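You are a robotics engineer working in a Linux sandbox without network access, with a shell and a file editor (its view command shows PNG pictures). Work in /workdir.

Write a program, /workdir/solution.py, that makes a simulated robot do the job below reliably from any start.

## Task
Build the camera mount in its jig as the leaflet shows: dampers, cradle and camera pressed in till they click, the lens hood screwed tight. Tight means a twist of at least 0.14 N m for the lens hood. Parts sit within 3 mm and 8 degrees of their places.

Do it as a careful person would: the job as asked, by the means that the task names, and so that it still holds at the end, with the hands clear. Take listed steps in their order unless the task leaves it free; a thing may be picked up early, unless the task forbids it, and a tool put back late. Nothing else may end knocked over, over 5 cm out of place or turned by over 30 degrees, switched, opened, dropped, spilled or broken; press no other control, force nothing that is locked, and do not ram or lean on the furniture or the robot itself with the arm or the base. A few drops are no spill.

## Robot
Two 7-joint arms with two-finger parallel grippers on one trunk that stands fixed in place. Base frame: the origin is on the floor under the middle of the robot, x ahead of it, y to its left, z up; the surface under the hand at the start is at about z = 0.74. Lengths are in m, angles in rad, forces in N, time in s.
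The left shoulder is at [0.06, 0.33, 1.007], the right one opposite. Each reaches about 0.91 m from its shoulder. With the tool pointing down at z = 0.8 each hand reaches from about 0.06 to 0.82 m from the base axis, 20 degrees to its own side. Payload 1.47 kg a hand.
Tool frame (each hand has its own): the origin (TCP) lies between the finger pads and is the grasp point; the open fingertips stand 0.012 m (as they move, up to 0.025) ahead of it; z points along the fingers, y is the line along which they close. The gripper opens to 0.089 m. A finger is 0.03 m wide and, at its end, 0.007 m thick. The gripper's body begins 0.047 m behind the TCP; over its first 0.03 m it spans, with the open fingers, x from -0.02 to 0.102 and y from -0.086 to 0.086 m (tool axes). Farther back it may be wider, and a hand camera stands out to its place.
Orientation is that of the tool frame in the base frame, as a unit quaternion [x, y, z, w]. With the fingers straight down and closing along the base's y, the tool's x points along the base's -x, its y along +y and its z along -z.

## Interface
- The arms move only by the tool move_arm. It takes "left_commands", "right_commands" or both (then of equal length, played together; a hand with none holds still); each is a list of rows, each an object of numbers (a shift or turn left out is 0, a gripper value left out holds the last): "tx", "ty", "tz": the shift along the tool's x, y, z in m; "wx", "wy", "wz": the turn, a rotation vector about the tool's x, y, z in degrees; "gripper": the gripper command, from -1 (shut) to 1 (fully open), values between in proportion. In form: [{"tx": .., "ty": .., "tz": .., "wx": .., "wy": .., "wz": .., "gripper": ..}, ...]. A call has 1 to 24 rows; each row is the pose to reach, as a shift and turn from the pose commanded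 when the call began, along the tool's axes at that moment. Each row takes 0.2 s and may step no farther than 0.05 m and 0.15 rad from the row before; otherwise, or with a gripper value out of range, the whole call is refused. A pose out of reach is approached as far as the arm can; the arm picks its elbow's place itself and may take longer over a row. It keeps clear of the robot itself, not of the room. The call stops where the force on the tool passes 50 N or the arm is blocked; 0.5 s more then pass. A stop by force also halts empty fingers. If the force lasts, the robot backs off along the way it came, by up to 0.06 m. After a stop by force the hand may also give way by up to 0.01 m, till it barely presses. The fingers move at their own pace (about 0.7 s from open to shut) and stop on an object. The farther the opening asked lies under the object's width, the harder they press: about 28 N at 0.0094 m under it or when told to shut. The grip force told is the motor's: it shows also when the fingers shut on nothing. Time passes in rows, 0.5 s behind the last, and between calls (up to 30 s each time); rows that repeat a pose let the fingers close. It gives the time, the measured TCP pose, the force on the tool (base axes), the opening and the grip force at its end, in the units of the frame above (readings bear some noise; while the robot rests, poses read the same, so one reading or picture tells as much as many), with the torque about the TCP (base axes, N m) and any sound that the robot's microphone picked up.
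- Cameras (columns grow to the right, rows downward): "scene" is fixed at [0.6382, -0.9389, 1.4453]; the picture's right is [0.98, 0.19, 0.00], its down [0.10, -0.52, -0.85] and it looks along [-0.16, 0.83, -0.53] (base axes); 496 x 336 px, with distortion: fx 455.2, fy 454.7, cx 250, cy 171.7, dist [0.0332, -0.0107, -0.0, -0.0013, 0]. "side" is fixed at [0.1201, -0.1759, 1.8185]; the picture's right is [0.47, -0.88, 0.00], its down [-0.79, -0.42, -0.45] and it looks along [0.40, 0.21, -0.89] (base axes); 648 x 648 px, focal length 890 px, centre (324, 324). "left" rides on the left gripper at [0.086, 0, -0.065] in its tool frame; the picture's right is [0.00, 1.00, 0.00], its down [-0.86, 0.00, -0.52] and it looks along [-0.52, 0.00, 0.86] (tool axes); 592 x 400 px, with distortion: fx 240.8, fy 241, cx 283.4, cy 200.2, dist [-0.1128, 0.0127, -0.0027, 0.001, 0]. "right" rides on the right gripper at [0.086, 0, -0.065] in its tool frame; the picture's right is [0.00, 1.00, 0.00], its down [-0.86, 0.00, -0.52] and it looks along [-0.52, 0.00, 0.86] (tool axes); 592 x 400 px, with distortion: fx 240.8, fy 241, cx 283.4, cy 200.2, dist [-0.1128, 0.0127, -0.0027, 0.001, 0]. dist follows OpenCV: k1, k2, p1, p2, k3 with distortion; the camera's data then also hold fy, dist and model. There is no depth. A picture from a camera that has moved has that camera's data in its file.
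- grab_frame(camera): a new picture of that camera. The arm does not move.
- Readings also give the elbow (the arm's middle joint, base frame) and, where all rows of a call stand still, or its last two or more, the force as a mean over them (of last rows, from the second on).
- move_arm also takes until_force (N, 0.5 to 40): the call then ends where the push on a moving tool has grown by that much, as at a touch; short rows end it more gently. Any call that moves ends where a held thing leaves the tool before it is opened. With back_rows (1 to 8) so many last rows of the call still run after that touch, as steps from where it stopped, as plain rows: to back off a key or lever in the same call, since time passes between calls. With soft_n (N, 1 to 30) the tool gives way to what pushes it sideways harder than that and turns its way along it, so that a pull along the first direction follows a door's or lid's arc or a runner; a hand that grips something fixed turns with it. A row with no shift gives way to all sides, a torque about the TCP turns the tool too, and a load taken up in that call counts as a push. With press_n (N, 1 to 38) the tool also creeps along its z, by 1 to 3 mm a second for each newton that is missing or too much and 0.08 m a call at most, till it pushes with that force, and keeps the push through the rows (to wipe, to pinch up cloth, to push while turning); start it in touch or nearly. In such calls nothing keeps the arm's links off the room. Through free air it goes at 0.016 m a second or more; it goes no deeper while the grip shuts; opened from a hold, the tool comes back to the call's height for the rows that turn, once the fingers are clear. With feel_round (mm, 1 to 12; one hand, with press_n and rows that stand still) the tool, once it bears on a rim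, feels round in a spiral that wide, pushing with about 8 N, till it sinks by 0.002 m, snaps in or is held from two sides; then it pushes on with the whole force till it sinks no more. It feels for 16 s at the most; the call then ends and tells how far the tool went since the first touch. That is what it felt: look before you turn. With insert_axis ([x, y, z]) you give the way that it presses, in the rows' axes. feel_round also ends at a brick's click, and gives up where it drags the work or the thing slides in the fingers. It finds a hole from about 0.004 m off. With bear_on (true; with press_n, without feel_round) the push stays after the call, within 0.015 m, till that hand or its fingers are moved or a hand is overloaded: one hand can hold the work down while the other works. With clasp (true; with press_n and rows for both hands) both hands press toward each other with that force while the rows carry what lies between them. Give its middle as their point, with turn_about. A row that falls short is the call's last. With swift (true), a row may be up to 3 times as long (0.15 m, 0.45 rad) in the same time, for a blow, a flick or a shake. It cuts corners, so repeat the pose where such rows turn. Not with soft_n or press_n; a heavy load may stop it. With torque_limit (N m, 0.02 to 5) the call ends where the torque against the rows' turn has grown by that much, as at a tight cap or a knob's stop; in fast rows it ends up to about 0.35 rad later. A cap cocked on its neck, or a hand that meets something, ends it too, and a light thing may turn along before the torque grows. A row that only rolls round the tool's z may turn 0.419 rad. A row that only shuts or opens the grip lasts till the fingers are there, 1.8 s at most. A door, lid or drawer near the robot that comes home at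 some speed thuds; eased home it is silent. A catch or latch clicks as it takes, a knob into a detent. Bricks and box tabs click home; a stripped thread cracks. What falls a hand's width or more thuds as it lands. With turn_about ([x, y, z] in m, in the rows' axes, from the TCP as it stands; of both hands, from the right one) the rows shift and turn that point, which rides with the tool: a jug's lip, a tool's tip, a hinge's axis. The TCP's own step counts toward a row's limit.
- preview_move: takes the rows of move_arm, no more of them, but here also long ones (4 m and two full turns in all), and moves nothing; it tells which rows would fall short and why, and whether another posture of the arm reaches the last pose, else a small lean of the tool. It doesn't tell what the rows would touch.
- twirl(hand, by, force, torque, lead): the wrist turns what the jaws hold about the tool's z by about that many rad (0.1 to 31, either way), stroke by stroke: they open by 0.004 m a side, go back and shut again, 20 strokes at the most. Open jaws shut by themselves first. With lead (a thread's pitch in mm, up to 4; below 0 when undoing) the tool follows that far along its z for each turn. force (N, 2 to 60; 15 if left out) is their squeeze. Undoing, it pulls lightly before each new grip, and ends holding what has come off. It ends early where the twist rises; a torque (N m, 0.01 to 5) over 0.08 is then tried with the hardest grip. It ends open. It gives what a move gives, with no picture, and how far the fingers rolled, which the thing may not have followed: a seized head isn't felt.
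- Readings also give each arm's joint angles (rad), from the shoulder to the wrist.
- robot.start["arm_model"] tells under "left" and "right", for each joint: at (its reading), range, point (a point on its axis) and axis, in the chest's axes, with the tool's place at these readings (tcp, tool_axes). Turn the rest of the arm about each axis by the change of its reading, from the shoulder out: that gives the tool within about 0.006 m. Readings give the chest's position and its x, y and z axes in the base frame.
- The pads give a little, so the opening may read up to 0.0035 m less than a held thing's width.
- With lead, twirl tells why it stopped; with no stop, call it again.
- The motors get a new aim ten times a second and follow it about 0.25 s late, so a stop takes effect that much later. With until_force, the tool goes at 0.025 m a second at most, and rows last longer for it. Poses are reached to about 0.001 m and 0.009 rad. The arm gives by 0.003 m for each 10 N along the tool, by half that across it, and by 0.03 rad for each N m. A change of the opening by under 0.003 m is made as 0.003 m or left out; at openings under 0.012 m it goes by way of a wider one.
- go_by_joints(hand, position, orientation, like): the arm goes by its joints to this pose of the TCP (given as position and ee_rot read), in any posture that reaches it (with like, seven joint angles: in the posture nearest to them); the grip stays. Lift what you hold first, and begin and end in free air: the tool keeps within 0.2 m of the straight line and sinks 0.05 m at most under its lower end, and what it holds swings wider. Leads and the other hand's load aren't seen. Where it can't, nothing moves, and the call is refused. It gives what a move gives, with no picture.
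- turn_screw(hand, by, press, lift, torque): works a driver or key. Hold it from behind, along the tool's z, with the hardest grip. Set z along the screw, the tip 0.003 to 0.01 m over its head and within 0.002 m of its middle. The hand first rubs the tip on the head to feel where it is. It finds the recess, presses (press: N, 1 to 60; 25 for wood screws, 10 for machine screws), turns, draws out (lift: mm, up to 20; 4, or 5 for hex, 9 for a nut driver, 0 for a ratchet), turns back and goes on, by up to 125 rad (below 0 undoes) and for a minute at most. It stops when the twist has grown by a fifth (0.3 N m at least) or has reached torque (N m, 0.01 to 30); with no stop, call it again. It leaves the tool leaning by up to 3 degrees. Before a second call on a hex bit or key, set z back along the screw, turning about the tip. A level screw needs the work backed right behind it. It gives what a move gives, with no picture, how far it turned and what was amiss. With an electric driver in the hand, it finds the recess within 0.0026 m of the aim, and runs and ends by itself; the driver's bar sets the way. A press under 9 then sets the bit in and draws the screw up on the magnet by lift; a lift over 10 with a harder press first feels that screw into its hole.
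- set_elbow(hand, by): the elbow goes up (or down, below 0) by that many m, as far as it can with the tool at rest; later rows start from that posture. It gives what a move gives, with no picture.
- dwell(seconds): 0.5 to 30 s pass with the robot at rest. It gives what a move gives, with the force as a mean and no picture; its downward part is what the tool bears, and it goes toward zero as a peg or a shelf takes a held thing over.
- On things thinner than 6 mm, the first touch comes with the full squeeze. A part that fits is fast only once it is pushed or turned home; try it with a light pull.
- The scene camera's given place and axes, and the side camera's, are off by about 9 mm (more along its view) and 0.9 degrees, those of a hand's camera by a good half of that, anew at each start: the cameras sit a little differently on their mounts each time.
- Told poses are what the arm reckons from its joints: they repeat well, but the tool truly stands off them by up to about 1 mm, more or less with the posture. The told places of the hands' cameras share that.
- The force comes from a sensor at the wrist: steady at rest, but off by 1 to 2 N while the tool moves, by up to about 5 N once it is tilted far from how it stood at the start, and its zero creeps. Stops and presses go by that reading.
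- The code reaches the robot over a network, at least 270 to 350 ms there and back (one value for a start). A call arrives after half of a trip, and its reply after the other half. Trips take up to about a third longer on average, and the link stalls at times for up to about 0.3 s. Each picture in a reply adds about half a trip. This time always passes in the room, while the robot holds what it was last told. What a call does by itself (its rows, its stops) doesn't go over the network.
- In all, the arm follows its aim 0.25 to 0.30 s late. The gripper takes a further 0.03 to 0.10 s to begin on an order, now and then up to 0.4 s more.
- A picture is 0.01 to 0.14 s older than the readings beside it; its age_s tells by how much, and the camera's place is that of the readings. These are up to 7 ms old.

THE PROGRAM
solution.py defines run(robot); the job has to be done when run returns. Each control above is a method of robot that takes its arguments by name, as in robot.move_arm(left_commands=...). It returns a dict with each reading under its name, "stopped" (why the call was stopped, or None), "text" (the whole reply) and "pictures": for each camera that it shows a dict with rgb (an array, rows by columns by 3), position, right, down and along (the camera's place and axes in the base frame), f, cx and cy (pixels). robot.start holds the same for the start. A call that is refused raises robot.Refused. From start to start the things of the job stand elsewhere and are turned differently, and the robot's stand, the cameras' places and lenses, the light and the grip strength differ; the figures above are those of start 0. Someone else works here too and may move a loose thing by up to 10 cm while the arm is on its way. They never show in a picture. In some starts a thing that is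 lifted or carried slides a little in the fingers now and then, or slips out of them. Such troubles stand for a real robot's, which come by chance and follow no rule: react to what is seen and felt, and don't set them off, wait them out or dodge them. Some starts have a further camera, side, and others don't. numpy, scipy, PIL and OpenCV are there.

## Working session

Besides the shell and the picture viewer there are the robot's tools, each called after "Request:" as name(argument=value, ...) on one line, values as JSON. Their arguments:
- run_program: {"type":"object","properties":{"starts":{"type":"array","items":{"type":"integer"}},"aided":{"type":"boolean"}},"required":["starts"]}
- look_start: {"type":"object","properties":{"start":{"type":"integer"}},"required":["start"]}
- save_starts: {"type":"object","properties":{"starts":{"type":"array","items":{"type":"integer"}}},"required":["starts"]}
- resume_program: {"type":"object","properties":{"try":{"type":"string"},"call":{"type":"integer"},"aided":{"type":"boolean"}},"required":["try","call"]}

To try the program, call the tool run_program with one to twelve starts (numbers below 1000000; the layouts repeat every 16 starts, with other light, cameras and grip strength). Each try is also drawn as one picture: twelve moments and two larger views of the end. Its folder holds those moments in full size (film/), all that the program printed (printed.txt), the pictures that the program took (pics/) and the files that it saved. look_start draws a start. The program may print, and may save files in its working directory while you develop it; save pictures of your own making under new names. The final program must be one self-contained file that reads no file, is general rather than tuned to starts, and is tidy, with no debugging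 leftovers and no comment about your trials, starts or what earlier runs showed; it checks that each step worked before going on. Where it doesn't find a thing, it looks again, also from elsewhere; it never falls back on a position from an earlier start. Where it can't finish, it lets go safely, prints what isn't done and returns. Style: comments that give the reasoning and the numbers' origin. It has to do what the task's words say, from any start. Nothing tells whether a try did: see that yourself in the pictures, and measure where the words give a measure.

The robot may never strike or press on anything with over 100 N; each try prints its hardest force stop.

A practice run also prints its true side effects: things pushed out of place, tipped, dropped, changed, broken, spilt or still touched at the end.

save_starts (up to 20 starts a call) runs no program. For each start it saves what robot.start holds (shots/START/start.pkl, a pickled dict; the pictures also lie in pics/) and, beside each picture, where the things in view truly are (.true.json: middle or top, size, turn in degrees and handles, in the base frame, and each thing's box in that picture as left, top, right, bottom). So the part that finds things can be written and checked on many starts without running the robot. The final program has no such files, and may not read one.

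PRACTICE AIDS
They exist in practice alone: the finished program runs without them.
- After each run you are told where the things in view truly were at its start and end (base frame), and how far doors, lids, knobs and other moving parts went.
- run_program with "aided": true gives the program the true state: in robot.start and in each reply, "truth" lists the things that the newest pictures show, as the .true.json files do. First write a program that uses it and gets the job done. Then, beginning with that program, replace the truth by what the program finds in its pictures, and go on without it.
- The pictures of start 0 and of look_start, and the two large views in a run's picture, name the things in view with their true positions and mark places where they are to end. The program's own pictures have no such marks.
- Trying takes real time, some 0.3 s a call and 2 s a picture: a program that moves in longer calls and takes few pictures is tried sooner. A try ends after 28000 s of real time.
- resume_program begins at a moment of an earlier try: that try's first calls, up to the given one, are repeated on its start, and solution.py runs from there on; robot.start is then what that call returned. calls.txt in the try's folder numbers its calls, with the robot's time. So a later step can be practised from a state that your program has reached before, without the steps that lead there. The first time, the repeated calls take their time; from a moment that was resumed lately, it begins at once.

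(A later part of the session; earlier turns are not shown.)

```bash
cd /workdir; cat build.sh; wc -l dev/p*.py; cat dev/p0_head.py dev/p1_arm.py
```

```text
#!/bin/bash
# build.sh dev | final
cd /workdir/dev
cat p0_head.py p1_arm.py p1b_shapes.py p2_view.py p3_table.py p4_parts.py p5_job.py > ../solution.py
[ "$1" = dev ] && cat p6_dbg.py >> ../solution.py
python3 -m py_compile ../solution.py && wc -l ../solution.py
  105 dev/p0_head.py
  195 dev/p1_arm.py
   81 dev/p1b_shapes.py
  192 dev/p2_view.py
   96 dev/p3_table.py
  173 dev/p4_parts.py
  572 dev/p5_job.py
   74 dev/p6_dbg.py
   25 dev/probe2.py
   25 dev/probe3.py
   51 dev/probe_lib.py
 1589 total
"""Build the mapping-camera mount in its jig: four dampers, cradle, camera, lens hood.

Each hand camera is first calibrated on the hanger plate.  Every part is then found by
colour and shape, measured by fitting its model to close pictures, gripped with a grasp
that is checked for reach and clearance, measured again in the hand, and pressed home
(or screwed tight) under force control.  Lengths are in m, forces in N, angles in degrees
unless they are joint angles; poses are 4 x 4 matrices in the base frame.
"""
import functools
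import itertools
from dataclasses import dataclass

import cv2
import numpy as np
from scipy import ndimage
from scipy.spatial.transform import Rotation

MM = 0.001
UP = np.array([0.0, 0.0, 1.0])
SIDE = {"left": 1, "right": -1}
OTHER = {"left": "right", "right": "left"}


class Setback(Exception):
    """A step went wrong in a way that looking again and retrying may mend."""


# ---------------------------------------------------------------- poses

def pose(position=(0, 0, 0), rotation=np.eye(3)):
    T = np.eye(4)
    T[:3, :3], T[:3, 3] = rotation, position
    return T


def inv(T):
    return pose(-T[:3, :3].T @ T[:3, 3], T[:3, :3].T)


def apply(T, points):
    return np.asarray(points) @ T[:3, :3].T + T[:3, 3]


def moved(T, pieces):
    return [apply(T, piece) for piece in pieces]


def shifted(T, by):
    return pose(T[:3, 3] + by, T[:3, :3])


def unit(v):
    return v / np.maximum(np.linalg.norm(v, axis=-1, keepdims=True), 1e-12)


def rot(vector):
    """Rotation matrix of a rotation vector in rad."""
    return cv2.Rodrigues(np.array(vector, float))[0]


def rotvec(R):
    return Rotation.from_matrix(R).as_rotvec()


def about(axis, degrees):
    return rot(np.radians(degrees) * np.eye(3)["xyz".index(axis)])


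def swing(a, b):
    """The least rotation that takes the unit vector a to b."""
    axis = np.cross(a, b)
    if np.linalg.norm(axis) < 1e-9:
        axis = np.cross(a, np.eye(3)[np.argmin(np.abs(a))])
    return rot(unit(axis) * np.arccos(np.clip(a @ b, -1, 1)))


def angle(a, b):
    return np.degrees(np.arccos(np.clip(unit(a) @ unit(b), -1, 1)))


def wrap(degrees, period=360):
    return (degrees + period / 2) % period - period / 2


DOWN = np.diag([-1.0, 1.0, -1.0])   # fingers down, closing along y, hand camera toward the robot


def attitude(yaw, pitch=0):
    """The tool pointing down, turned by yaw and pitched about its closing line (> 0: camera side up)."""
    return about("z", yaw) @ DOWN @ about("y", pitch)


def yaw_and_lean(R):
    """Split a tool orientation into a yaw and the lean (rotation vector) that rides with it."""
    level = swing(R[:, 2], -UP) @ R @ DOWN
    yaw = np.degrees(np.arctan2(level[1, 0], level[0, 0]))
    return yaw, rotvec(about("z", -yaw) @ R @ DOWN)


def between(A, B, turn, s):
    """The pose a share s of the way from A to B, with the yaw changing by `turn` in all."""
    (yaw, lean_a), (_, lean_b) = yaw_and_lean(A[:3, :3]), yaw_and_lean(B[:3, :3])
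    R = about("z", yaw + s * turn) @ rot(lean_a + s * (lean_b - lean_a)) @ DOWN
    return pose(A[:3, 3] + s * (B[:3, 3] - A[:3, 3]), R)


# ---------------------------------------------------------------- the arms

FULL_GAP = 0.0888


def fingertip(gap):
    """How far the fingertips stand ahead of the TCP: 12 mm open, 25 mm at most.

    They swing on links 55 mm long, which stand parallel to the tool at a gap of 18 mm.
    """
    return np.sqrt(0.055 ** 2 - (gap / 2 - 0.009) ** 2) - 0.030


def camera_pose(picture):
    axes = np.array([picture[key] for key in ("right", "down", "along")]).T
    return pose(picture["position"], Rotation.from_matrix(axes).as_matrix())


class Arm:
    """One arm: its kinematics, its readings and its moves."""

    def __init__(self, robot, name):
        self.robot, self.name, self.side = robot, name, SIDE[name]
        self.reply = robot.start
        model, chest = robot.start["arm_model"][name], np.array(robot.start["chest position"])
        self.q0 = np.array(model["at"])
        self.points = np.array(model["point"]) + chest
        self.axes = unit(np.array(model["axis"]))
        self.tool0 = pose(model["tcp"] + chest, Rotation.from_matrix(np.array(model["tool_axes"]).T).as_matrix())
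        self.shoulder = self.points[0]
        self.sounds = []
        self.told_mount = inv(self.tool) @ camera_pose(robot.start["pictures"][name])
        self.mount = self.told_mount    # the camera's place on the hand, till it is calibrated
        self.table_colour = None
        self.parked = False
        self.load = None                # the part in the fingers

    # -- readings

    def read(self, key):
        return np.array(self.reply[f"{self.name}_{key}"], float)

    @property
    def tool(self):
        return pose(self.read("position"), Rotation.from_quat(self.read("ee_rot")).as_matrix())

    @property
    def joints(self):
        return self.read("joint angles")

    @property
    def gap(self):
        return float(self.read("finger_gap"))

    @property
    def force(self):
        return self.read("mean force" if f"{self.name}_mean force" in self.reply else "wrist_force")

    # -- kinematics

    def forward(self, q):
        """The tool's pose and each joint's point and axis at the joint angles q."""
        R, t = np.eye(3), np.zeros(3)
        points, axes = np.empty((7, 3)), np.empty((7, 3))
        for i, change in enumerate(q - self.q0):
            points[i], axes[i] = R @ self.points[i] + t, R @ self.axes[i]
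            R = R @ rot(self.axes[i] * change)
            t = points[i] - R @ self.points[i]
        return pose(t, R) @ self.tool0, points, axes

    def jacobian(self, q):
        T, points, axes = self.forward(q)
        return T, np.vstack([np.cross(axes, T[:3, 3] - points).T, axes.T])

    def bearing(self, T):
        return np.degrees(np.arctan2(T[1, 3] - self.shoulder[1], T[0, 3] - self.shoulder[0]))

    def roll(self, T):
        """How far the hand is turned from having its camera on the far side, where joint 7 reads 0."""
        return wrap(yaw_and_lean(T[:3, :3])[0] - self.bearing(T) - 180)

    def stretch(self, T):
        """From the shoulder to the wrist, which lies 0.247 behind the TCP; 0.725 is all there is."""
        return np.linalg.norm(T[:3, 3] - 0.247 * T[:3, 2] - self.shoulder)

    def strain(self, T):
        """A cost for rolling the hand far, stretching the arm and reaching across the chest."""
        return (abs(self.roll(T)) / 90 + max(0, self.stretch(T) - 0.68) / 0.015
                + max(0, -self.side * self.bearing(T) - 35) / 10)

    def posture(self, T):
        """Joint angles that reach T with the elbow straight up (joint 3 at 0), or None.

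        The bounds keep 13 mm short of the stretched arm (joint 4), away from the straight
        wrist (joint 6) and 0.2 rad inside the roll's range: at that limit the arm would
        swing its elbow far round, toward the robot itself.
        """
        if self.stretch(T) > 0.725:
            return None
        q = np.r_[-self.side * np.radians(self.bearing(T)), 0.5, 0, 1.6, 0, 1.1, self.side * np.radians(self.roll(T))]
        free = [0, 1, 3, 4, 5, 6]
        for _ in range(25):
            now, J = self.jacobian(q)
            miss = np.r_[T[:3, 3] - now[:3, 3], rotvec(T[:3, :3] @ now[:3, :3].T)]
            if np.abs(miss).max() < 2e-4:
                q[6] = (q[6] + np.pi) % (2 * np.pi) - np.pi
                easy = 0.8 < q[3] < 2.75 and abs(q[4]) < 1.7 and 0.35 < q[5] < 2.7 and abs(q[6]) < 2.85
                return q if easy else None
            J = J[:, free]
            step = np.linalg.solve(J.T @ J + 1e-5 * np.eye(6), J.T @ miss)
            q[free] += step / max(1, np.abs(step).max() / 0.4)
        return None

    def turn_between(self, A, roll, B):
        """The change of yaw from A (reached with joint 7 at `roll`) to B that stays within its range."""
        q = self.posture(B)
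        change = wrap(yaw_and_lean(B[:3, :3])[0] - yaw_and_lean(A[:3, :3])[0])
        if q is None:
            return change
        wanted = self.side * np.degrees(q[6] - roll) + self.bearing(B) - self.bearing(A)
        return wanted + wrap(change - wanted)

    def viewpoint(self, target, yaw, pitch, distance, above, aside=0.0):
        """The tool pose that puts a target `distance` from the camera, `above` (degrees) and `aside` off its axis."""
        R = attitude(yaw, pitch)
        return pose(target - R @ apply(self.mount, about("x", above) @ [aside, 0, distance]), R)

    # -- moves

    def call(self, control, **arguments):
        self.reply = getattr(self.robot, control)(**arguments)
        self.parked = False
        if "heard" in self.reply:
            self.sounds.append(str(self.reply["heard"]))
        return self.reply["stopped"]

    def rows(self, steps, **options):
        """Play poses that are given relative to the commanded pose; returns why the call stopped."""
        rows = [dict(zip(("tx", "ty", "tz", "wx", "wy", "wz"),
                         map(float, np.r_[S[:3, 3], np.degrees(rotvec(S[:3, :3]))]))) for S in steps]
        return self.call("move_arm", **{self.name + "_commands": rows}, **options)

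    def nudge(self, by, step=2 * MM, **options):
        """Shift the commanded pose (base axes), whatever load bends the arm at the moment."""
        by = self.tool[:3, :3].T @ by
        n = int(np.clip(np.ceil(np.linalg.norm(by) / step), 1, 22))
        return self.rows([pose(by * min(i / n, 1)) for i in range(1, n + 3)], **options)

    def feel(self, by, step=2 * MM):
        """Shift slowly and stop at a touch (3.5 N: the moving sensor errs by 2); tells whether there was one."""
        stopped = self.nudge(by, step, until_force=3.5)
        if stopped and "as was asked" not in stopped:
            raise Setback(f"the {self.name} arm was {stopped}")
        return bool(stopped)

    def line(self, goal, step=0.035):
        """Go straight to a pose through free air, easing in and out."""
        start = self.tool
        turn = self.turn_between(start, self.joints[6], goal)
        lean = np.linalg.norm(yaw_and_lean(goal[:3, :3])[1] - yaw_and_lean(start[:3, :3])[1])
        # Rows may step 0.05 m and 0.15 rad; a call holds 24 rows and here stays under half a turn.
        n = int(max(np.linalg.norm(goal[:3, 3] - start[:3, 3]) / step, (abs(np.radians(turn)) + lean) / 0.14)) + 1
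        shares = np.cumsum(np.r_[0.5, np.ones(n - 1), 0.5]) / n
        for part in np.array_split(shares, len(shares) // 21 + 1):
            path = [between(start, goal, turn, s) for s in part]
            origin = start if part[0] == shares[0] else reached
            stopped = self.rows([inv(origin) @ T for T in path])
            reached = path[-1]
            if stopped:
                raise Setback(f"the {self.name} arm was {stopped}")
        miss = inv(self.tool) @ goal
        if np.linalg.norm(miss[:3, 3]) > 6 * MM or np.linalg.norm(rotvec(miss[:3, :3])) > 0.06:
            raise Setback(f"the {self.name} arm fell short of its goal")

    def settle(self, goal):
        """Make up a small miss.  The joints move in steps worth about 1 mm, so less than 0.7 mm is let be."""
        for _ in range(2):
            miss = inv(self.tool) @ goal
            if np.linalg.norm(miss[:3, 3]) > 0.7 * MM or np.linalg.norm(rotvec(miss[:3, :3])) > 0.01:
                self.line(goal, 0.01)

    def grip(self, gap):
        """Open to that gap; 0 shuts with the full squeeze."""
        command = float(np.clip(2 * gap / FULL_GAP - 1, -1, 1))
        self.call("move_arm", **{self.name + "_commands": [{"gripper": command}]})

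    def by_joints(self, goal):
        self.call("go_by_joints", hand=self.name, position=goal[:3, 3].tolist(),
                  orientation=Rotation.from_matrix(goal[:3, :3]).as_quat().tolist(),
                  like=self.posture(goal).tolist())

    def look(self):
        picture = self.robot.grab_frame(camera=self.name)["pictures"][self.name]
        return View(picture, self, camera_pose(picture) @ inv(self.told_mount))
```

```bash
cd /workdir; cat dev/p1b_shapes.py dev/p2_view.py
```

```text
# ---------------------------------------------------------------- shapes
# A solid is a list of convex pieces, each given by its corner points.  The sizes (in mm
# here) are measured from pictures; a part's frame has its origin in its middle, z up.

def prism(outline, low, high):
    return np.vstack([np.c_[outline, np.full(len(outline), z)] for z in (low, high)]) * MM


def slab(length, width, low, high, corner=0.0):
    turn = np.radians([q * 90 + a for q in range(4) for a in (np.linspace(0, 90, 6) if corner else [45])])
    way = np.c_[np.cos(turn), np.sin(turn)]
    signs = np.repeat([[1, 1], [-1, 1], [-1, -1], [1, -1]], len(turn) // 4, axis=0)
    return prism(signs * [length / 2 - corner, width / 2 - corner] + corner * way, low, high)


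def lathed(*profile):
    """A round piece from (radius, height) pairs."""
    turn = np.arange(32) * np.pi / 16
    return np.vstack([np.c_[r * np.cos(turn), r * np.sin(turn), np.full(32, z)] for r, z in profile]) * MM


BALL, COLLAR = -2.5, 7                  # heights of a damper's ball and of its upper collar's top
DAMPER = [lathed((3.2, -20), (3.2, -12)), lathed((7.3, -12), (7.3, -10)),
          lathed(*[(9.2 * np.cos(a), BALL + 9.5 * np.sin(a)) for a in np.linspace(-0.8, 0.8, 7)]),
          lathed((7.3, 5), (7.3, COLLAR)), lathed((3.5, COLLAR), (3.5, 14.5), (2, 19.5))]
CRADLE = [slab(108, 58, -6.5, -3.5, 7), slab(64, 46, -3.5, 6.5)]
BODY, BODY_TOP = [slab(57.6, 39.6, -26, 8)], [slab(57.6, 39.6, 7.9, 8)]
BARREL, NOSE, LENS = [lathed((17.3, 8), (17.3, 22))], [lathed((15, 22), (15, 26))], [lathed((12.4, 26))]
HOOD = [lathed((19.3, -9), (20.3, 9))]  # its shaded foot shows a little narrower than it is
PLATE = [slab(122, 78, -4, 0, 9)]       # its frame lies on its top face
CLAMPS = [slab(72, 100, -20, 2), slab(144, 56, -20, 2)]     # where the jig hides the plate's edge
JIG = [slab(144, 100, -26, 2), slab(158, 104, -26, -20)]
PLATE_HEIGHT = 25.5 * MM
# The leaflet is a tent; its frame lies in the middle of its front foot, x pointing back.
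LEAFLET = [np.array([(x, y, z) for y in (-210, 210) for x, z in ((0, 0), (128, 265), (189, 0))]) * MM]


def leaflet_steps(swell):
    """The leaflet as a stair of boxes, `swell` mm larger all round."""
    return [block((z * 128 / 265 - swell, 189 + swell), [(-210 - swell, 0), (210 + swell, z + 10 + swell),
                                                         (210 + swell, 0), (-210 - swell, z + 10 + swell)])
            for z in range(0, 265, 10)]


def block(xs, corners):
    return np.array([(x, y, z) for x in xs for y, z in corners]) * MM


def fingers(gap, swell=0.0):
    """Both fingers with their links in the tool frame, tips first, `swell` mm larger all round."""
    tip, half = fingertip(gap) / MM, gap / 2 / MM
    return [block((-15 - swell, 15 + swell),
                  [(side * (half + y), tip + z) for y, z in ((-swell, front + swell), (a + swell, front + swell),
                                                              (b + swell, back), (-swell, back))])
            for front, back, a, b in ((0, -18, 7.3, 7.3), (-18, -41, 8.2, 8.2), (-41, -52, 15, 20), (-52, -72, 27, 42))
            for side in (-1, 1)]


# Behind the fingers: the linkage's root, the body with the wrist, the hand camera and its arm.
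HAND = [block(xs, [(y, z) for y in (-half, half) for z in zs])
        for xs, half, zs in (((-20, 20), 62, (-58, -85)), ((-40, 40), 62, (-85, -160)), ((-62, 45), 45, (-140, -260)),
                             ((62, 106), 22, (-47, -95)), ((40, 106), 14, (-95, -175)))]


def skin(pieces, spacing):
    """Points all over the boxes that bound the pieces."""
    points = []
    for piece in pieces:
        ticks = [np.linspace(a, b, int((b - a) / spacing) + 2) for a, b in zip(piece.min(0), piece.max(0))]
        grid = np.stack(np.meshgrid(*ticks, indexing="ij"), -1)
        shell = np.ones(grid.shape[:3], bool)
        shell[1:-1, 1:-1, 1:-1] = False
        points.append(grid[shell])
    return np.vstack(points)


@functools.lru_cache
def hand_skin(gap_mm):
    return np.vstack([skin(fingers(gap_mm * MM), 4 * MM), skin(HAND, 9 * MM)])


# ---------------------------------------------------------------- pictures

def disc(radius):
    return cv2.getStructuringElement(cv2.MORPH_ELLIPSE, (2 * int(radius) + 1,) * 2)


class View:
    """A hand camera's picture, with its geometry and its colours told apart."""

    def __init__(self, picture, arm, tool):
        self.arm, self.tool, self.gap = arm, tool, arm.gap
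        self.focal, self.centre = np.array([picture["f"], picture["fy"]]), np.array([picture["cx"], picture["cy"]])
        self.dist = np.array(picture["dist"], float)
        self.size = np.array(picture["rgb"].shape[1::-1])
        self.maps = self.colour_maps(picture["rgb"].astype(np.float32))
        self.fingers = moved(self.tool, fingers(self.gap, 0.7))
        self.hand = self.mask(moved(self.tool, fingers(self.gap, 4)))
        self.hand[350:] = True          # the palm

    def colour_maps(self, rgb):
        """Maps that are near 0 on the table and near 1 on what they are named for.

        Colours are taken relative to the table's, which takes out exposure and colour cast.
        In ln(red / blue) the camera's body then reads 0.07, paper 0.11, the fixtures 0.17.
        """
        smooth = cv2.GaussianBlur(rgb, (0, 0), 1.0)
        above_fingers = smooth[:240:3, ::3].reshape(-1, 3) + 1
        if self.arm.table_colour is not None:
            ratio = above_fingers / self.arm.table_colour
            alike = (np.ptp(np.log(ratio), axis=1) < 0.05) & (ratio[:, 1] > 0.6)
            above_fingers = above_fingers[alike] if alike.mean() > 0.1 else self.arm.table_colour[None]
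        self.arm.table_colour = np.median(above_fingers, axis=0)
        r, g, b = np.moveaxis(rgb / self.arm.table_colour, 2, 0)
        warmth = np.log((smooth[..., 0] / self.arm.table_colour[0] + 0.03)
                        / (smooth[..., 2] / self.arm.table_colour[2] + 0.03))
        light = (r + g + b) / 3
        return {"blue": np.maximum(b - r, 0) / 0.68, "red": np.maximum(np.minimum(r - b, r + 2 * b - 3 * g), 0),
                "orange": np.maximum(np.minimum(r - b, 3 * (g - b)) - 0.1, 0), "dark": (1 - light) / 0.7,
                "light": light, "warmth": warmth, "pale": np.minimum(np.abs(warmth), 0.1) / 0.1}

    @property
    def camera(self):
        return self.tool @ self.arm.mount

    @property
    def eye(self):
        return self.camera[:3, 3]

    def pinhole(self, points):
        P = apply(inv(self.camera), points)
        return P[..., :2] / np.maximum(P[..., 2:], 1e-3)

    def project(self, points):
        """Pixels of points; those beyond the lens's field land far outside the picture."""
        x, y = np.moveaxis(self.pinhole(points), -1, 0)
        k1, k2, p1, p2, k3 = self.dist
        r = np.minimum(x * x + y * y, 5)
        scale = 1 + r * (k1 + r * (k2 + r * k3))
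        return self.centre + self.focal * np.stack([x * scale + 2 * p1 * x * y + p2 * (r + 2 * x * x),
                                                    y * scale + 2 * p2 * x * y + p1 * (r + 2 * y * y)], -1)

    def rays(self, pixels):
        """Unit directions of sight, in the base frame."""
        pixels = np.asarray(pixels, float)
        flat = cv2.undistortPointsIter(((pixels - self.centre) / self.focal).reshape(-1, 1, 2), np.eye(3), self.dist,
                                       None, None, (cv2.TERM_CRITERIA_COUNT, 25, 0)).reshape(-1, 2)
        return unit(np.c_[flat, np.ones(len(flat))] @ self.camera[:3, :3].T).reshape(pixels.shape[:-1] + (3,))

    def inside(self, pixels, margin=3):
        return ((pixels > margin) & (pixels < self.size - 1 - margin)).all(-1)

    @staticmethod
    def sample(image, pixels, order=1):
        return ndimage.map_coordinates(image, [pixels[..., 1], pixels[..., 0]], order=order, mode="nearest")

    def hull(self, piece):
        """The corners that bound a convex piece in this view, in order, with their pinhole coordinates."""
        flat = self.pinhole(piece)
        order = cv2.convexHull(flat.astype(np.float32), returnPoints=False)[:, 0]
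        return piece[order], flat[order]

    def covers(self, pieces, points, margin=0.0):
        """Which points lie, in the picture, within any of the pieces or `margin` pixels round them."""
        flat, covered = self.pinhole(points), np.zeros(np.shape(points)[:-1], bool)
        for piece in pieces:
            corners = self.hull(piece)[1]
            outward = unit(np.roll(corners, -1, 0) - corners) @ [[0, -1], [1, 0]]
            covered |= (flat @ outward.T - (corners * outward).sum(1)).max(-1) < margin / self.focal[0]
        return covered

    def mask(self, pieces, margin=0):
        """The pixels that the pieces fill, and `margin` more round them."""
        filled = np.zeros(self.size[::-1], np.uint8)
        for piece in pieces:
            corners = self.hull(piece)[0]
            # Straight edges are bent by the lens, so each is drawn in eight parts.
            rim = np.linspace(corners, np.roll(corners, -1, 0), 8, endpoint=False, axis=1).reshape(-1, 3)
            cv2.fillPoly(filled, [np.clip(np.round(self.project(rim)), -3e4, 3e4).astype(np.int32)], 1)
        return cv2.dilate(filled, disc(margin)) > 0

    def tallest(self):
        """For each pixel, how tall (mm) a thing of its colour can be; thin fringes of mixed colour are left out."""
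        warmth, light, tall = self.maps["warmth"], self.maps["light"], np.zeros(self.size[::-1], np.float32)
        coloured = (self.maps["red"] > 0.3) | (self.maps["blue"] > 0.35)
        for height, radius, mask in ((14, 1, warmth > 0.06), (19, 0, self.maps["orange"] > 0.3), (41, 0, coloured),
                                     (53, 3, ((warmth > 0.045) & (warmth < 0.125)) | ((light < 0.4) & ~coloured))):
            tall[cv2.morphologyEx(mask.astype(np.uint8), cv2.MORPH_OPEN, disc(radius)) > 0] = height
        return tall

    def outline(self, pieces, hiding=()):
        """Points every 2 pixels along a solid's outline, with their pixels and outward normals there."""
        points, tangents = [], []
        for i, piece in enumerate(pieces):
            corners, flat = self.hull(piece)
            steps = np.roll(corners, -1, 0) - corners
            lengths = np.minimum(np.linalg.norm(np.roll(flat, -1, 0) - flat, axis=1) * self.focal[0], 2000)
            along = np.interp(np.arange(1, lengths.sum(), 2), np.r_[0, np.cumsum(lengths)], np.arange(len(flat) + 1))
            side = along.astype(int)
            spots = corners[side] + steps[side] * (along - side)[:, None]
            free = ~self.covers(pieces[:i] + pieces[i + 1:], spots, 0.5) & ~self.covers(hiding, spots, 2)
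            points.append(spots[free])
            tangents.append(unit(steps[side][free]))
        points, tangents = np.vstack(points), np.vstack(tangents)
        seen = self.inside(self.project(points))
        points, pixels = points[seen], self.project(points[seen])
        return points, pixels, unit(self.project(points + 0.1 * MM * tangents[seen]) - pixels) @ [[0, -1], [1, 0]]

    def edges(self, name, pixels, normals, reach):
        """How far along each normal the map falls most steeply, and that slope (per pixel)."""
        t = np.arange(-reach - 2, reach + 2.1, 0.5)
        profile = self.sample(self.maps[name], pixels[:, None] + t[:, None] * normals[:, None])
        slope = -2 * ndimage.gaussian_filter1d(profile, 1.5, axis=1, order=1)
        best = 4 + (slope * np.exp(-0.3 * (t / reach) ** 2))[:, 4:-4].argmax(1)
        a, b, c = (slope[np.arange(len(best)), best + k] for k in (-1, 0, 1))
        return t[best] + 0.5 * np.clip((a - c) / np.minimum(2 * (a - 2 * b + c), -1e-9), -1, 1), b


def fit(layers, views, T, spread, axes=np.eye(3), reach=8, calibrate=False):
    """Move a model from the pose T till its outlines lie on the edges in the pictures.

    Each layer is (map's name, pieces, pieces that hide them).  `spread` is how far off T may
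    be: three shifts (mm) and three turns (degrees) about `axes`; edges are sought `reach`
    pixels far.  With `calibrate`, the camera's place on the hand is fitted too, helped by
    the fingertips' outlines.  Returns the pose and the share of the outline that lies
    within a pixel of an edge.
    """
    arm, mount = views[0].arm, views[0].arm.mount
    # After the pose: the blur's pull on all edges (pixels), the mount, the fingers' play (pixels).
    sigma = np.r_[np.multiply(spread[:3], MM), np.radians(spread[3:]), 0.2, [6 * MM] * 3, [0.01] * 3, 2.0]
    x = np.zeros(14 if calibrate else 7)

    def placed(x):
        change = x * sigma[:len(x)]
        if calibrate:
            arm.mount = mount @ pose(change[7:10], rot(change[10:13]))
        return pose(T[:3, 3] + axes @ change[:3], rot(axes @ change[3:6]) @ T[:3, :3])

    def misses(x):
        P, result = placed(x), []
        for view, on_model, points, found, normals in marks:
            pixels = view.project(apply(P, points) if on_model else points)
            if not on_model:
                pixels[:, 0] += np.sign(pixels[:, 0] - view.centre[0]) * x[13] * sigma[13]
            result.append(((pixels - found) * normals).sum(1) + x[6] * sigma[6])
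        return np.concatenate(result)

    for span in (reach, reach * 0.7, reach * 0.4 + 1, 2.5, 2):
        P, marks, total = placed(x), [], 0
        for view in views:
            outlines = [(True, name, moved(P, pieces), moved(P, hiding) + view.fingers)
                        for name, pieces, hiding in layers]
            if calibrate and span <= 6:
                hand = moved(view.tool @ pose([0, 0, -1.4 * MM]), fingers(view.gap + 1.3 * MM))
                outlines.append((False, "dark", hand[:2], hand[2:]))
            for on_model, name, pieces, hiding in outlines:
                points, pixels, normals = view.outline(pieces, hiding)
                offset, slope = view.edges(name, pixels, normals, span)
                found, clear = pixels + offset[:, None] * normals, slope > 0.04
                points = apply(inv(P), points) if on_model else points
                marks.append((view, on_model, points[clear], found[clear], normals[clear]))
                total += len(points)
        for _ in range(3):
            r = misses(x)
            if len(r) < 6:
                return placed(0 * x), 0.0
            J = np.array([(misses(x + 1e-3 * step) - r) / 1e-3 for step in np.eye(len(x))]).T
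            # Neighbouring points err alike: a view counts as 20 readings good to 0.3 pixels.
            weight = 20 * len(views) / len(r) / 0.3 ** 2 / (1 + (r / (0.5 * span)) ** 2) ** 2
            x = x - np.linalg.solve(J.T @ (J * weight[:, None]) + np.eye(len(x)), J.T @ (weight * r) + x)
    return placed(x), float((np.abs(misses(x)) < 1).sum() / total)
```

```bash
cd /workdir; cat dev/p3_table.py dev/p4_parts.py
```

```text
# ---------------------------------------------------------------- the table

CELL = 2 * MM
GRID = np.stack(np.meshgrid(np.arange(0.27, 1.13, CELL), np.arange(-0.56, 0.56, CELL), indexing="ij"), -1)


def cell_of(points):
    index = np.round((np.asarray(points)[..., :2] - GRID[0, 0]) / CELL).astype(int)
    return np.clip(index, 0, np.array(GRID.shape[:2]) - 1)


def charts(views, images, unseen, height, cells=GRID):
    """One image of each view laid on a level plane, masked where that view shows nothing of use."""
    points, layers = np.dstack([cells, np.full(cells.shape[:2], height)]), []
    for view, image, blind in zip(views, images, unseen):
        pixels = view.project(points)
        layers.append(np.ma.array(view.sample(image, pixels, 0),
                                  mask=~view.inside(pixels) | view.sample(view.hand | blind, pixels, 0)))
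    return np.ma.stack(layers)


def find_rectangle(views, name, height, hiding, inner, outer, yaws):
    """The pose at which a map is highest within `inner` against the rest of `outer`, and by how much.

    Both rectangles are given as (from x, to x, half y).
    """
    image = charts(views, [view.maps[name] for view in views], [view.mask(hiding, 4) for view in views], height)
    image = np.clip(image.mean(0).filled(0), 0, 1)
    n = int(np.hypot(np.abs(outer[:2]).max(), outer[2]) / CELL)
    offsets, best = np.moveaxis(np.mgrid[-n:n + 1, -n:n + 1], 0, -1) * CELL, (None, -1)
    for yaw in yaws:
        x, y = np.moveaxis(offsets @ about("z", yaw)[:2, :2], -1, 0)
        core, whole = ((x > a) & (x < b) & (np.abs(y) < half) for a, b, half in (inner, outer))
        rim = whole & ~core
        match = cv2.filter2D(image, -1, core / core.sum() - rim / rim.sum(), borderType=cv2.BORDER_CONSTANT)
        if match.max() > best[1]:
            best = pose(np.r_[GRID.reshape(-1, 2)[match.argmax()], height], about("z", yaw)), match.max()
    return best


class Table:
    """How high things stand over the table, and what room that leaves a hand."""

    MARGINS = (2, 4, 6, 9, 12)          # mm

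    def __init__(self):
        self.level = 0.74               # as the robot's sheet has it, till the plate is measured
        self.loose = np.zeros(GRID.shape[:2], np.float32)       # heights in mm, from pictures
        self.set_solids([])

    def set_solids(self, pieces):
        """Enter the things whose shape and place are known."""
        self.solid = np.zeros_like(self.loose)
        for piece in sorted(pieces, key=lambda piece: piece[:, 2].max()):
            corners = cv2.convexHull(cell_of(piece)[:, ::-1].astype(np.int32))
            cv2.fillConvexPoly(self.solid, corners, (piece[:, 2].max() - self.level) / MM)
        self.swell()

    def swell(self):
        self.heights = np.maximum(self.loose, self.solid)
        swollen = [cv2.dilate(self.heights, disc(margin * MM / CELL + 0.5)) for margin in self.MARGINS]
        self.swollen = [np.where(h > 0, self.level + (h + margin) * MM, 0) for h, margin in zip(swollen, self.MARGINS)]

    def note(self, views, known, centre=None, without=()):
        """Carve the loose things' heights from views: a spot is taken if all see a thing there that may be so tall.

        Where the `known` solids hide the table, the old heights stay.  `without` is the thing to be picked.
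        """
        window = np.s_[:, :] if centre is None else tuple(np.s_[max(i - 90, 0):i + 90] for i in cell_of(centre))
        unseen = [view.mask(known, 3) for view in views]
        images = [np.where(view.mask(without, 3), 99, view.tallest()) for view in views]
        old, new = self.loose[window], 0
        for height in (3, 13, 18, 26, 33, 40, 46, 52):
            tall = charts(views, images, unseen, self.level + height * MM, GRID[window])
            taken = ((tall.min(0) >= height) & (tall.min(0) < 99)).filled(False)
            new = np.where(np.where(tall.count(0) > 1, taken, old > height), height + 1, new)
        self.loose[window] = ndimage.grey_opening(new, size=(2, 2))
        self.swell()

    def room(self, points):
        """The margin in mm (12 at most) that points keep from all things; 0 if under 2, or if they touch the table."""
        if points[:, 2].min() < self.level + 1.2 * MM:
            return 0
        index, room = tuple(cell_of(points).T), 0
        for margin, tops in zip(self.MARGINS, self.swollen):
            if (points[:, 2] < tops[index]).any():
                break
            room = margin
        return room

    def free_spots(self, radius):
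        """Places with no thing within that radius, 20 mm apart."""
        distance = ndimage.distance_transform_edt(self.heights == 0) * CELL
        return GRID[::10, ::10][distance[::10, ::10] > radius]


# ---------------------------------------------------------------- the parts

@dataclass(eq=False)
class Grasp:
    tool: np.ndarray                    # the tool's pose in the part's frame
    gap: float                          # what the shut fingers read
    opening: float
    cost: float
    use: str                            # "fit": it can be fitted so; "pass": handed over; "shift": only moved


def grasp(R, height, gap, slack, cost, use, across=0.0, depth=0.0):
    """A grasp with the part's axis at `height` lying `depth` behind the fingertips and `across` off their middle.

    R is the tool's orientation; the fingers open `slack` wider than the part.  All in mm.
    """
    on_pads = [across * MM, 0, fingertip(gap * MM) - depth * MM]
    return Grasp(pose(UP * height * MM - R @ on_pads, R), gap * MM, (gap + slack) * MM, cost, use)


def corner_drop(pitch):
    """How much lower (mm) than its middle the corner of a pitched fingertip, 30 mm wide, lies."""
    return 15 * abs(np.sin(np.radians(pitch)))


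@dataclass(eq=False)
class Kind:
    name: str
    colour: str                         # the map in which it is sought
    area: tuple                         # least and most of that colour which it shows, mm2
    patch: float                        # height of that patch's middle in the part's frame, mm
    layers: list                        # for fit()
    solid: list
    turn: int                           # it is the same when turned about its z by this
    rests: list                         # orientations to try in a fit
    grasps: list
    sure: float                         # a fit with a smaller share of its outline on edges is not it
    seats: list                         # its places in the plate's frame
    lead_in: float                      # how far over its seat it first meets its counterpart
    push: float                         # the most that it is pushed with: half again what it takes to click

    @property
    def turns(self):
        return [pose(rotation=about("z", yaw)) for yaw in range(0, 360, self.turn)]


def upright(step=180):
    return [about("z", yaw) for yaw in range(0, 180, step)]


def on_its_side(step):
    return [about("z", yaw) @ about("y", 90) for yaw in range(0, 360, step)]


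# A standing damper is held by its upper stem with the fingertips 2 mm over the collar, which then
# takes the push (its shaded underside makes it seem 0.8 mm higher than it is).  A lying one is held
# by the ball, 9.5 mm off the pads' middle so that the stem stands free for the other hand; where
# that leaves no room, anyhow, to lay it in the open first.
DAMPER_GRASPS = (
    [grasp(attitude(0, pitch), COLLAR + 1.2 + 6.4 * np.tan(np.radians(abs(pitch))), 7, 17, abs(pitch) / 8, "fit")
     for pitch in (0, 10, -10, 20, -20, 30, -30)]
    + [grasp(attitude(0, side * 90 + tilt), BALL, 17.8, 12, cost, "pass" if across > 0 else "shift",
             side * across, depth)
       for side in (1, -1) for across in (9.5, 0, -9.5)
       for tilt, depth, cost in ((0, 6, 0), (0, 3.5, 3), (12, 4, 3), (-12, 4, 3), (25, 4, 5), (-25, 4, 5))]
    + [grasp(attitude(0, 90) @ about("z", 90), 0, 39, 12, 6, "shift", across, 6) for across in (0, 9.5, -9.5)])
# The cradle is held across its pocket, the fingertips 2 mm over the flange.
CRADLE_GRASPS = [grasp(attitude(0, pitch), -1.5 + corner_drop(pitch), 45.1, 13, abs(pitch) / 4, "fit")
                 for pitch in (0, 8, -8, 16, -16)]
# The camera is held across its body, the fingertips 6 mm over where the cradle's walls will be.
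CAMERA_GRASPS = [grasp(attitude(yaw, pitch), -10 + corner_drop(pitch), gap, 14, abs(pitch) / 6 + yaw / 90, "fit")
                 for yaw, gap in ((0, 40), (90, 58)) for pitch in (0, 10, -10, 20, -20, 30, -30, 38, -38)]
# The hood is held with the fingertips 3.5 mm over its foot.
HOOD_GRASPS = [grasp(attitude(0, pitch), -5.5 + corner_drop(pitch), 40.4, 14, abs(pitch) / 5, "fit")
               for pitch in (0, 12, -12, 22, -22, 32, -32)]


def seats(height, spots=((0, 0),)):
    return [pose(np.array([x, y, height]) * MM) for x, y in spots]


DAMPERS = Kind("damper", "blue", (130, 700), BALL, [("blue", DAMPER, [])], DAMPER, 15,
               upright() + on_its_side(30), DAMPER_GRASPS, 0.75,
               seats(12.8, itertools.product((43, -43), (19, -19))), 8 * MM, 25)
CRADLES = Kind("cradle", "red", (2500, 9000), -3.5, [("red", CRADLE, [])], CRADLE, 180,
               upright(15), CRADLE_GRASPS, 0.7, seats(25.5), 13 * MM, 36)
CAMERAS = Kind("camera", "dark", (550, 2000), 18,
               [("dark", LENS, []), ("dark", BARREL, NOSE), ("pale", BODY, BARREL + NOSE),
                ("light", BODY_TOP, BARREL + NOSE)], BODY + BARREL + NOSE, 180,
               upright(15), CAMERA_GRASPS, 0.5, seats(48), 10 * MM, 35)
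HOODS = Kind("lens hood", "orange", (300, 2000), 0, [("orange", HOOD, [])], HOOD, 15,
             upright() + on_its_side(30)[:6], HOOD_GRASPS, 0.6, seats(81), 2 * MM, 3)
KINDS = (DAMPERS, CRADLES, CAMERAS, HOODS)      # in the leaflet's order


def patches(kind, view, level, known):
    """Lines of sight to the patches of a kind's colour and size that show whole and are no known thing."""
    mask = (view.maps[kind.colour] > (0.72 if kind is CAMERAS else 0.4)).astype(np.uint8)
    pixel = (view.eye[2] - level - 30 * MM) / view.focal[0] / MM
    if kind is CAMERAS:                 # bridge the bright ring round the lens; drop holes and the plate's rim
        mask = cv2.morphologyEx(mask, cv2.MORPH_CLOSE, disc(2.5 / pixel + 1))
        mask = cv2.morphologyEx(mask, cv2.MORPH_OPEN, disc(8 / pixel))
    count, labels, stats, _ = cv2.connectedComponentsWithStats(mask)
    cut = set(labels[view.hand]) | set(labels[[0, -1]].ravel()) | set(labels[:, [0, -1]].ravel())
    rays = []
    for label in set(np.flatnonzero(stats[:, cv2.CC_STAT_AREA] > 15)) - cut - {0}:
        rim = cv2.convexHull(np.argwhere(labels == label)[:, ::-1].astype(np.int32))[:, 0]
        sight = view.rays(rim)
        if len(rim) < 3 or sight[:, 2].max() > -0.2:
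            continue
        moments = cv2.moments(((level + 20 * MM - view.eye[2]) * sight[:, :2] / sight[:, 2:] / MM).astype(np.float32))
        if not moments["m00"]:
            continue
        ray = unit(np.array([moments["m10"] / moments["m00"] * MM, moments["m01"] / moments["m00"] * MM,
                             level + 20 * MM - view.eye[2]]))
        area = moments["m00"] * -ray[2]
        if kind.area[0] < area < kind.area[1] * 1.6 and not view.covers(known, view.eye + ray * 0.1):
            rays.append(ray)
    return rays


def sightings(kind, views, level, known):
    """The points in which lines of sight to a kind's patches meet, those that most views agree on first."""
    lines = [(view.eye, ray) for view in views for ray in patches(kind, view, level, known)]
    tolerance = (3 + np.sqrt(kind.area[0]) / 5) * MM
    found = []
    while len(lines) > 1:
        eyes, rays = (np.array(column) for column in zip(*lines))
        across = np.eye(3) - rays[:, :, None] * rays[:, None]
        options = []
        for i, j in itertools.combinations(range(len(lines)), 2):
            if angle(rays[i], rays[j]) > 10 and np.linalg.norm(eyes[i] - eyes[j]) > 0.02:
                point = np.linalg.solve(across[i] + across[j], across[i] @ eyes[i] + across[j] @ eyes[j])
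                agree = np.linalg.norm(np.einsum("nij,nj->ni", across, point - eyes), axis=1) < tolerance
                if agree[i] and agree[j] and -0.01 < point[2] - level < 0.13:
                    options.append((agree.sum() - (point[2] - level), agree))    # of equals, the lower one
        if not options:
            break
        agree = max(options, key=lambda option: option[0])[1]
        found.append(np.linalg.solve(across[agree].sum(0), np.einsum("nij,nj->i", across[agree], eyes[agree])))
        lines = [line for line, used in zip(lines, agree) if not used]
    return found


def lowest(kind, P):
    return min(apply(P, piece)[:, 2].min() for piece in kind.solid)


def measure(kind, views, point, level):
    """The pose of the part whose patch lies at `point`, or None if it has not the part's shape."""
    best, score = None, 0
    for R in kind.rests:
        P, share = fit(kind.layers, views, pose(point - R[:, 2] * kind.patch * MM, R), (6, 6, 5, 6, 6, 15),
                       reach=14 if kind is CRADLES else 8)
        if share > score:
            best, score = P, share
        if score > 0.95:
            break
    if score < kind.sure:
        return None
    # What is within a few degrees of level is taken as level, and then as on the table if within 3 mm of it.
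    tilt, slack = angle(best[:3, 2], UP), 3 if kind is CRADLES else 9
    if abs(wrap(tilt, 90)) < slack:
        axis = UP if tilt < 45 else unit(best[:3, 2] * [1, 1, 0])
        best = pose(best[:3, 3], swing(best[:3, 2], axis) @ best[:3, :3])
        if tilt > 45 and kind.turn < 180:
            best[:3, :3] = np.array([-UP, np.cross(UP, axis), axis]).T
        gap = lowest(kind, best) - level
        best = shifted(best, -UP * gap) if abs(gap) < 3 * MM else best
        best = fit(kind.layers, views, best, (3, 3, 0.3 if abs(gap) < 3 * MM else 3, 0.01, 0.01, 3), reach=4)[0]
    return best
```

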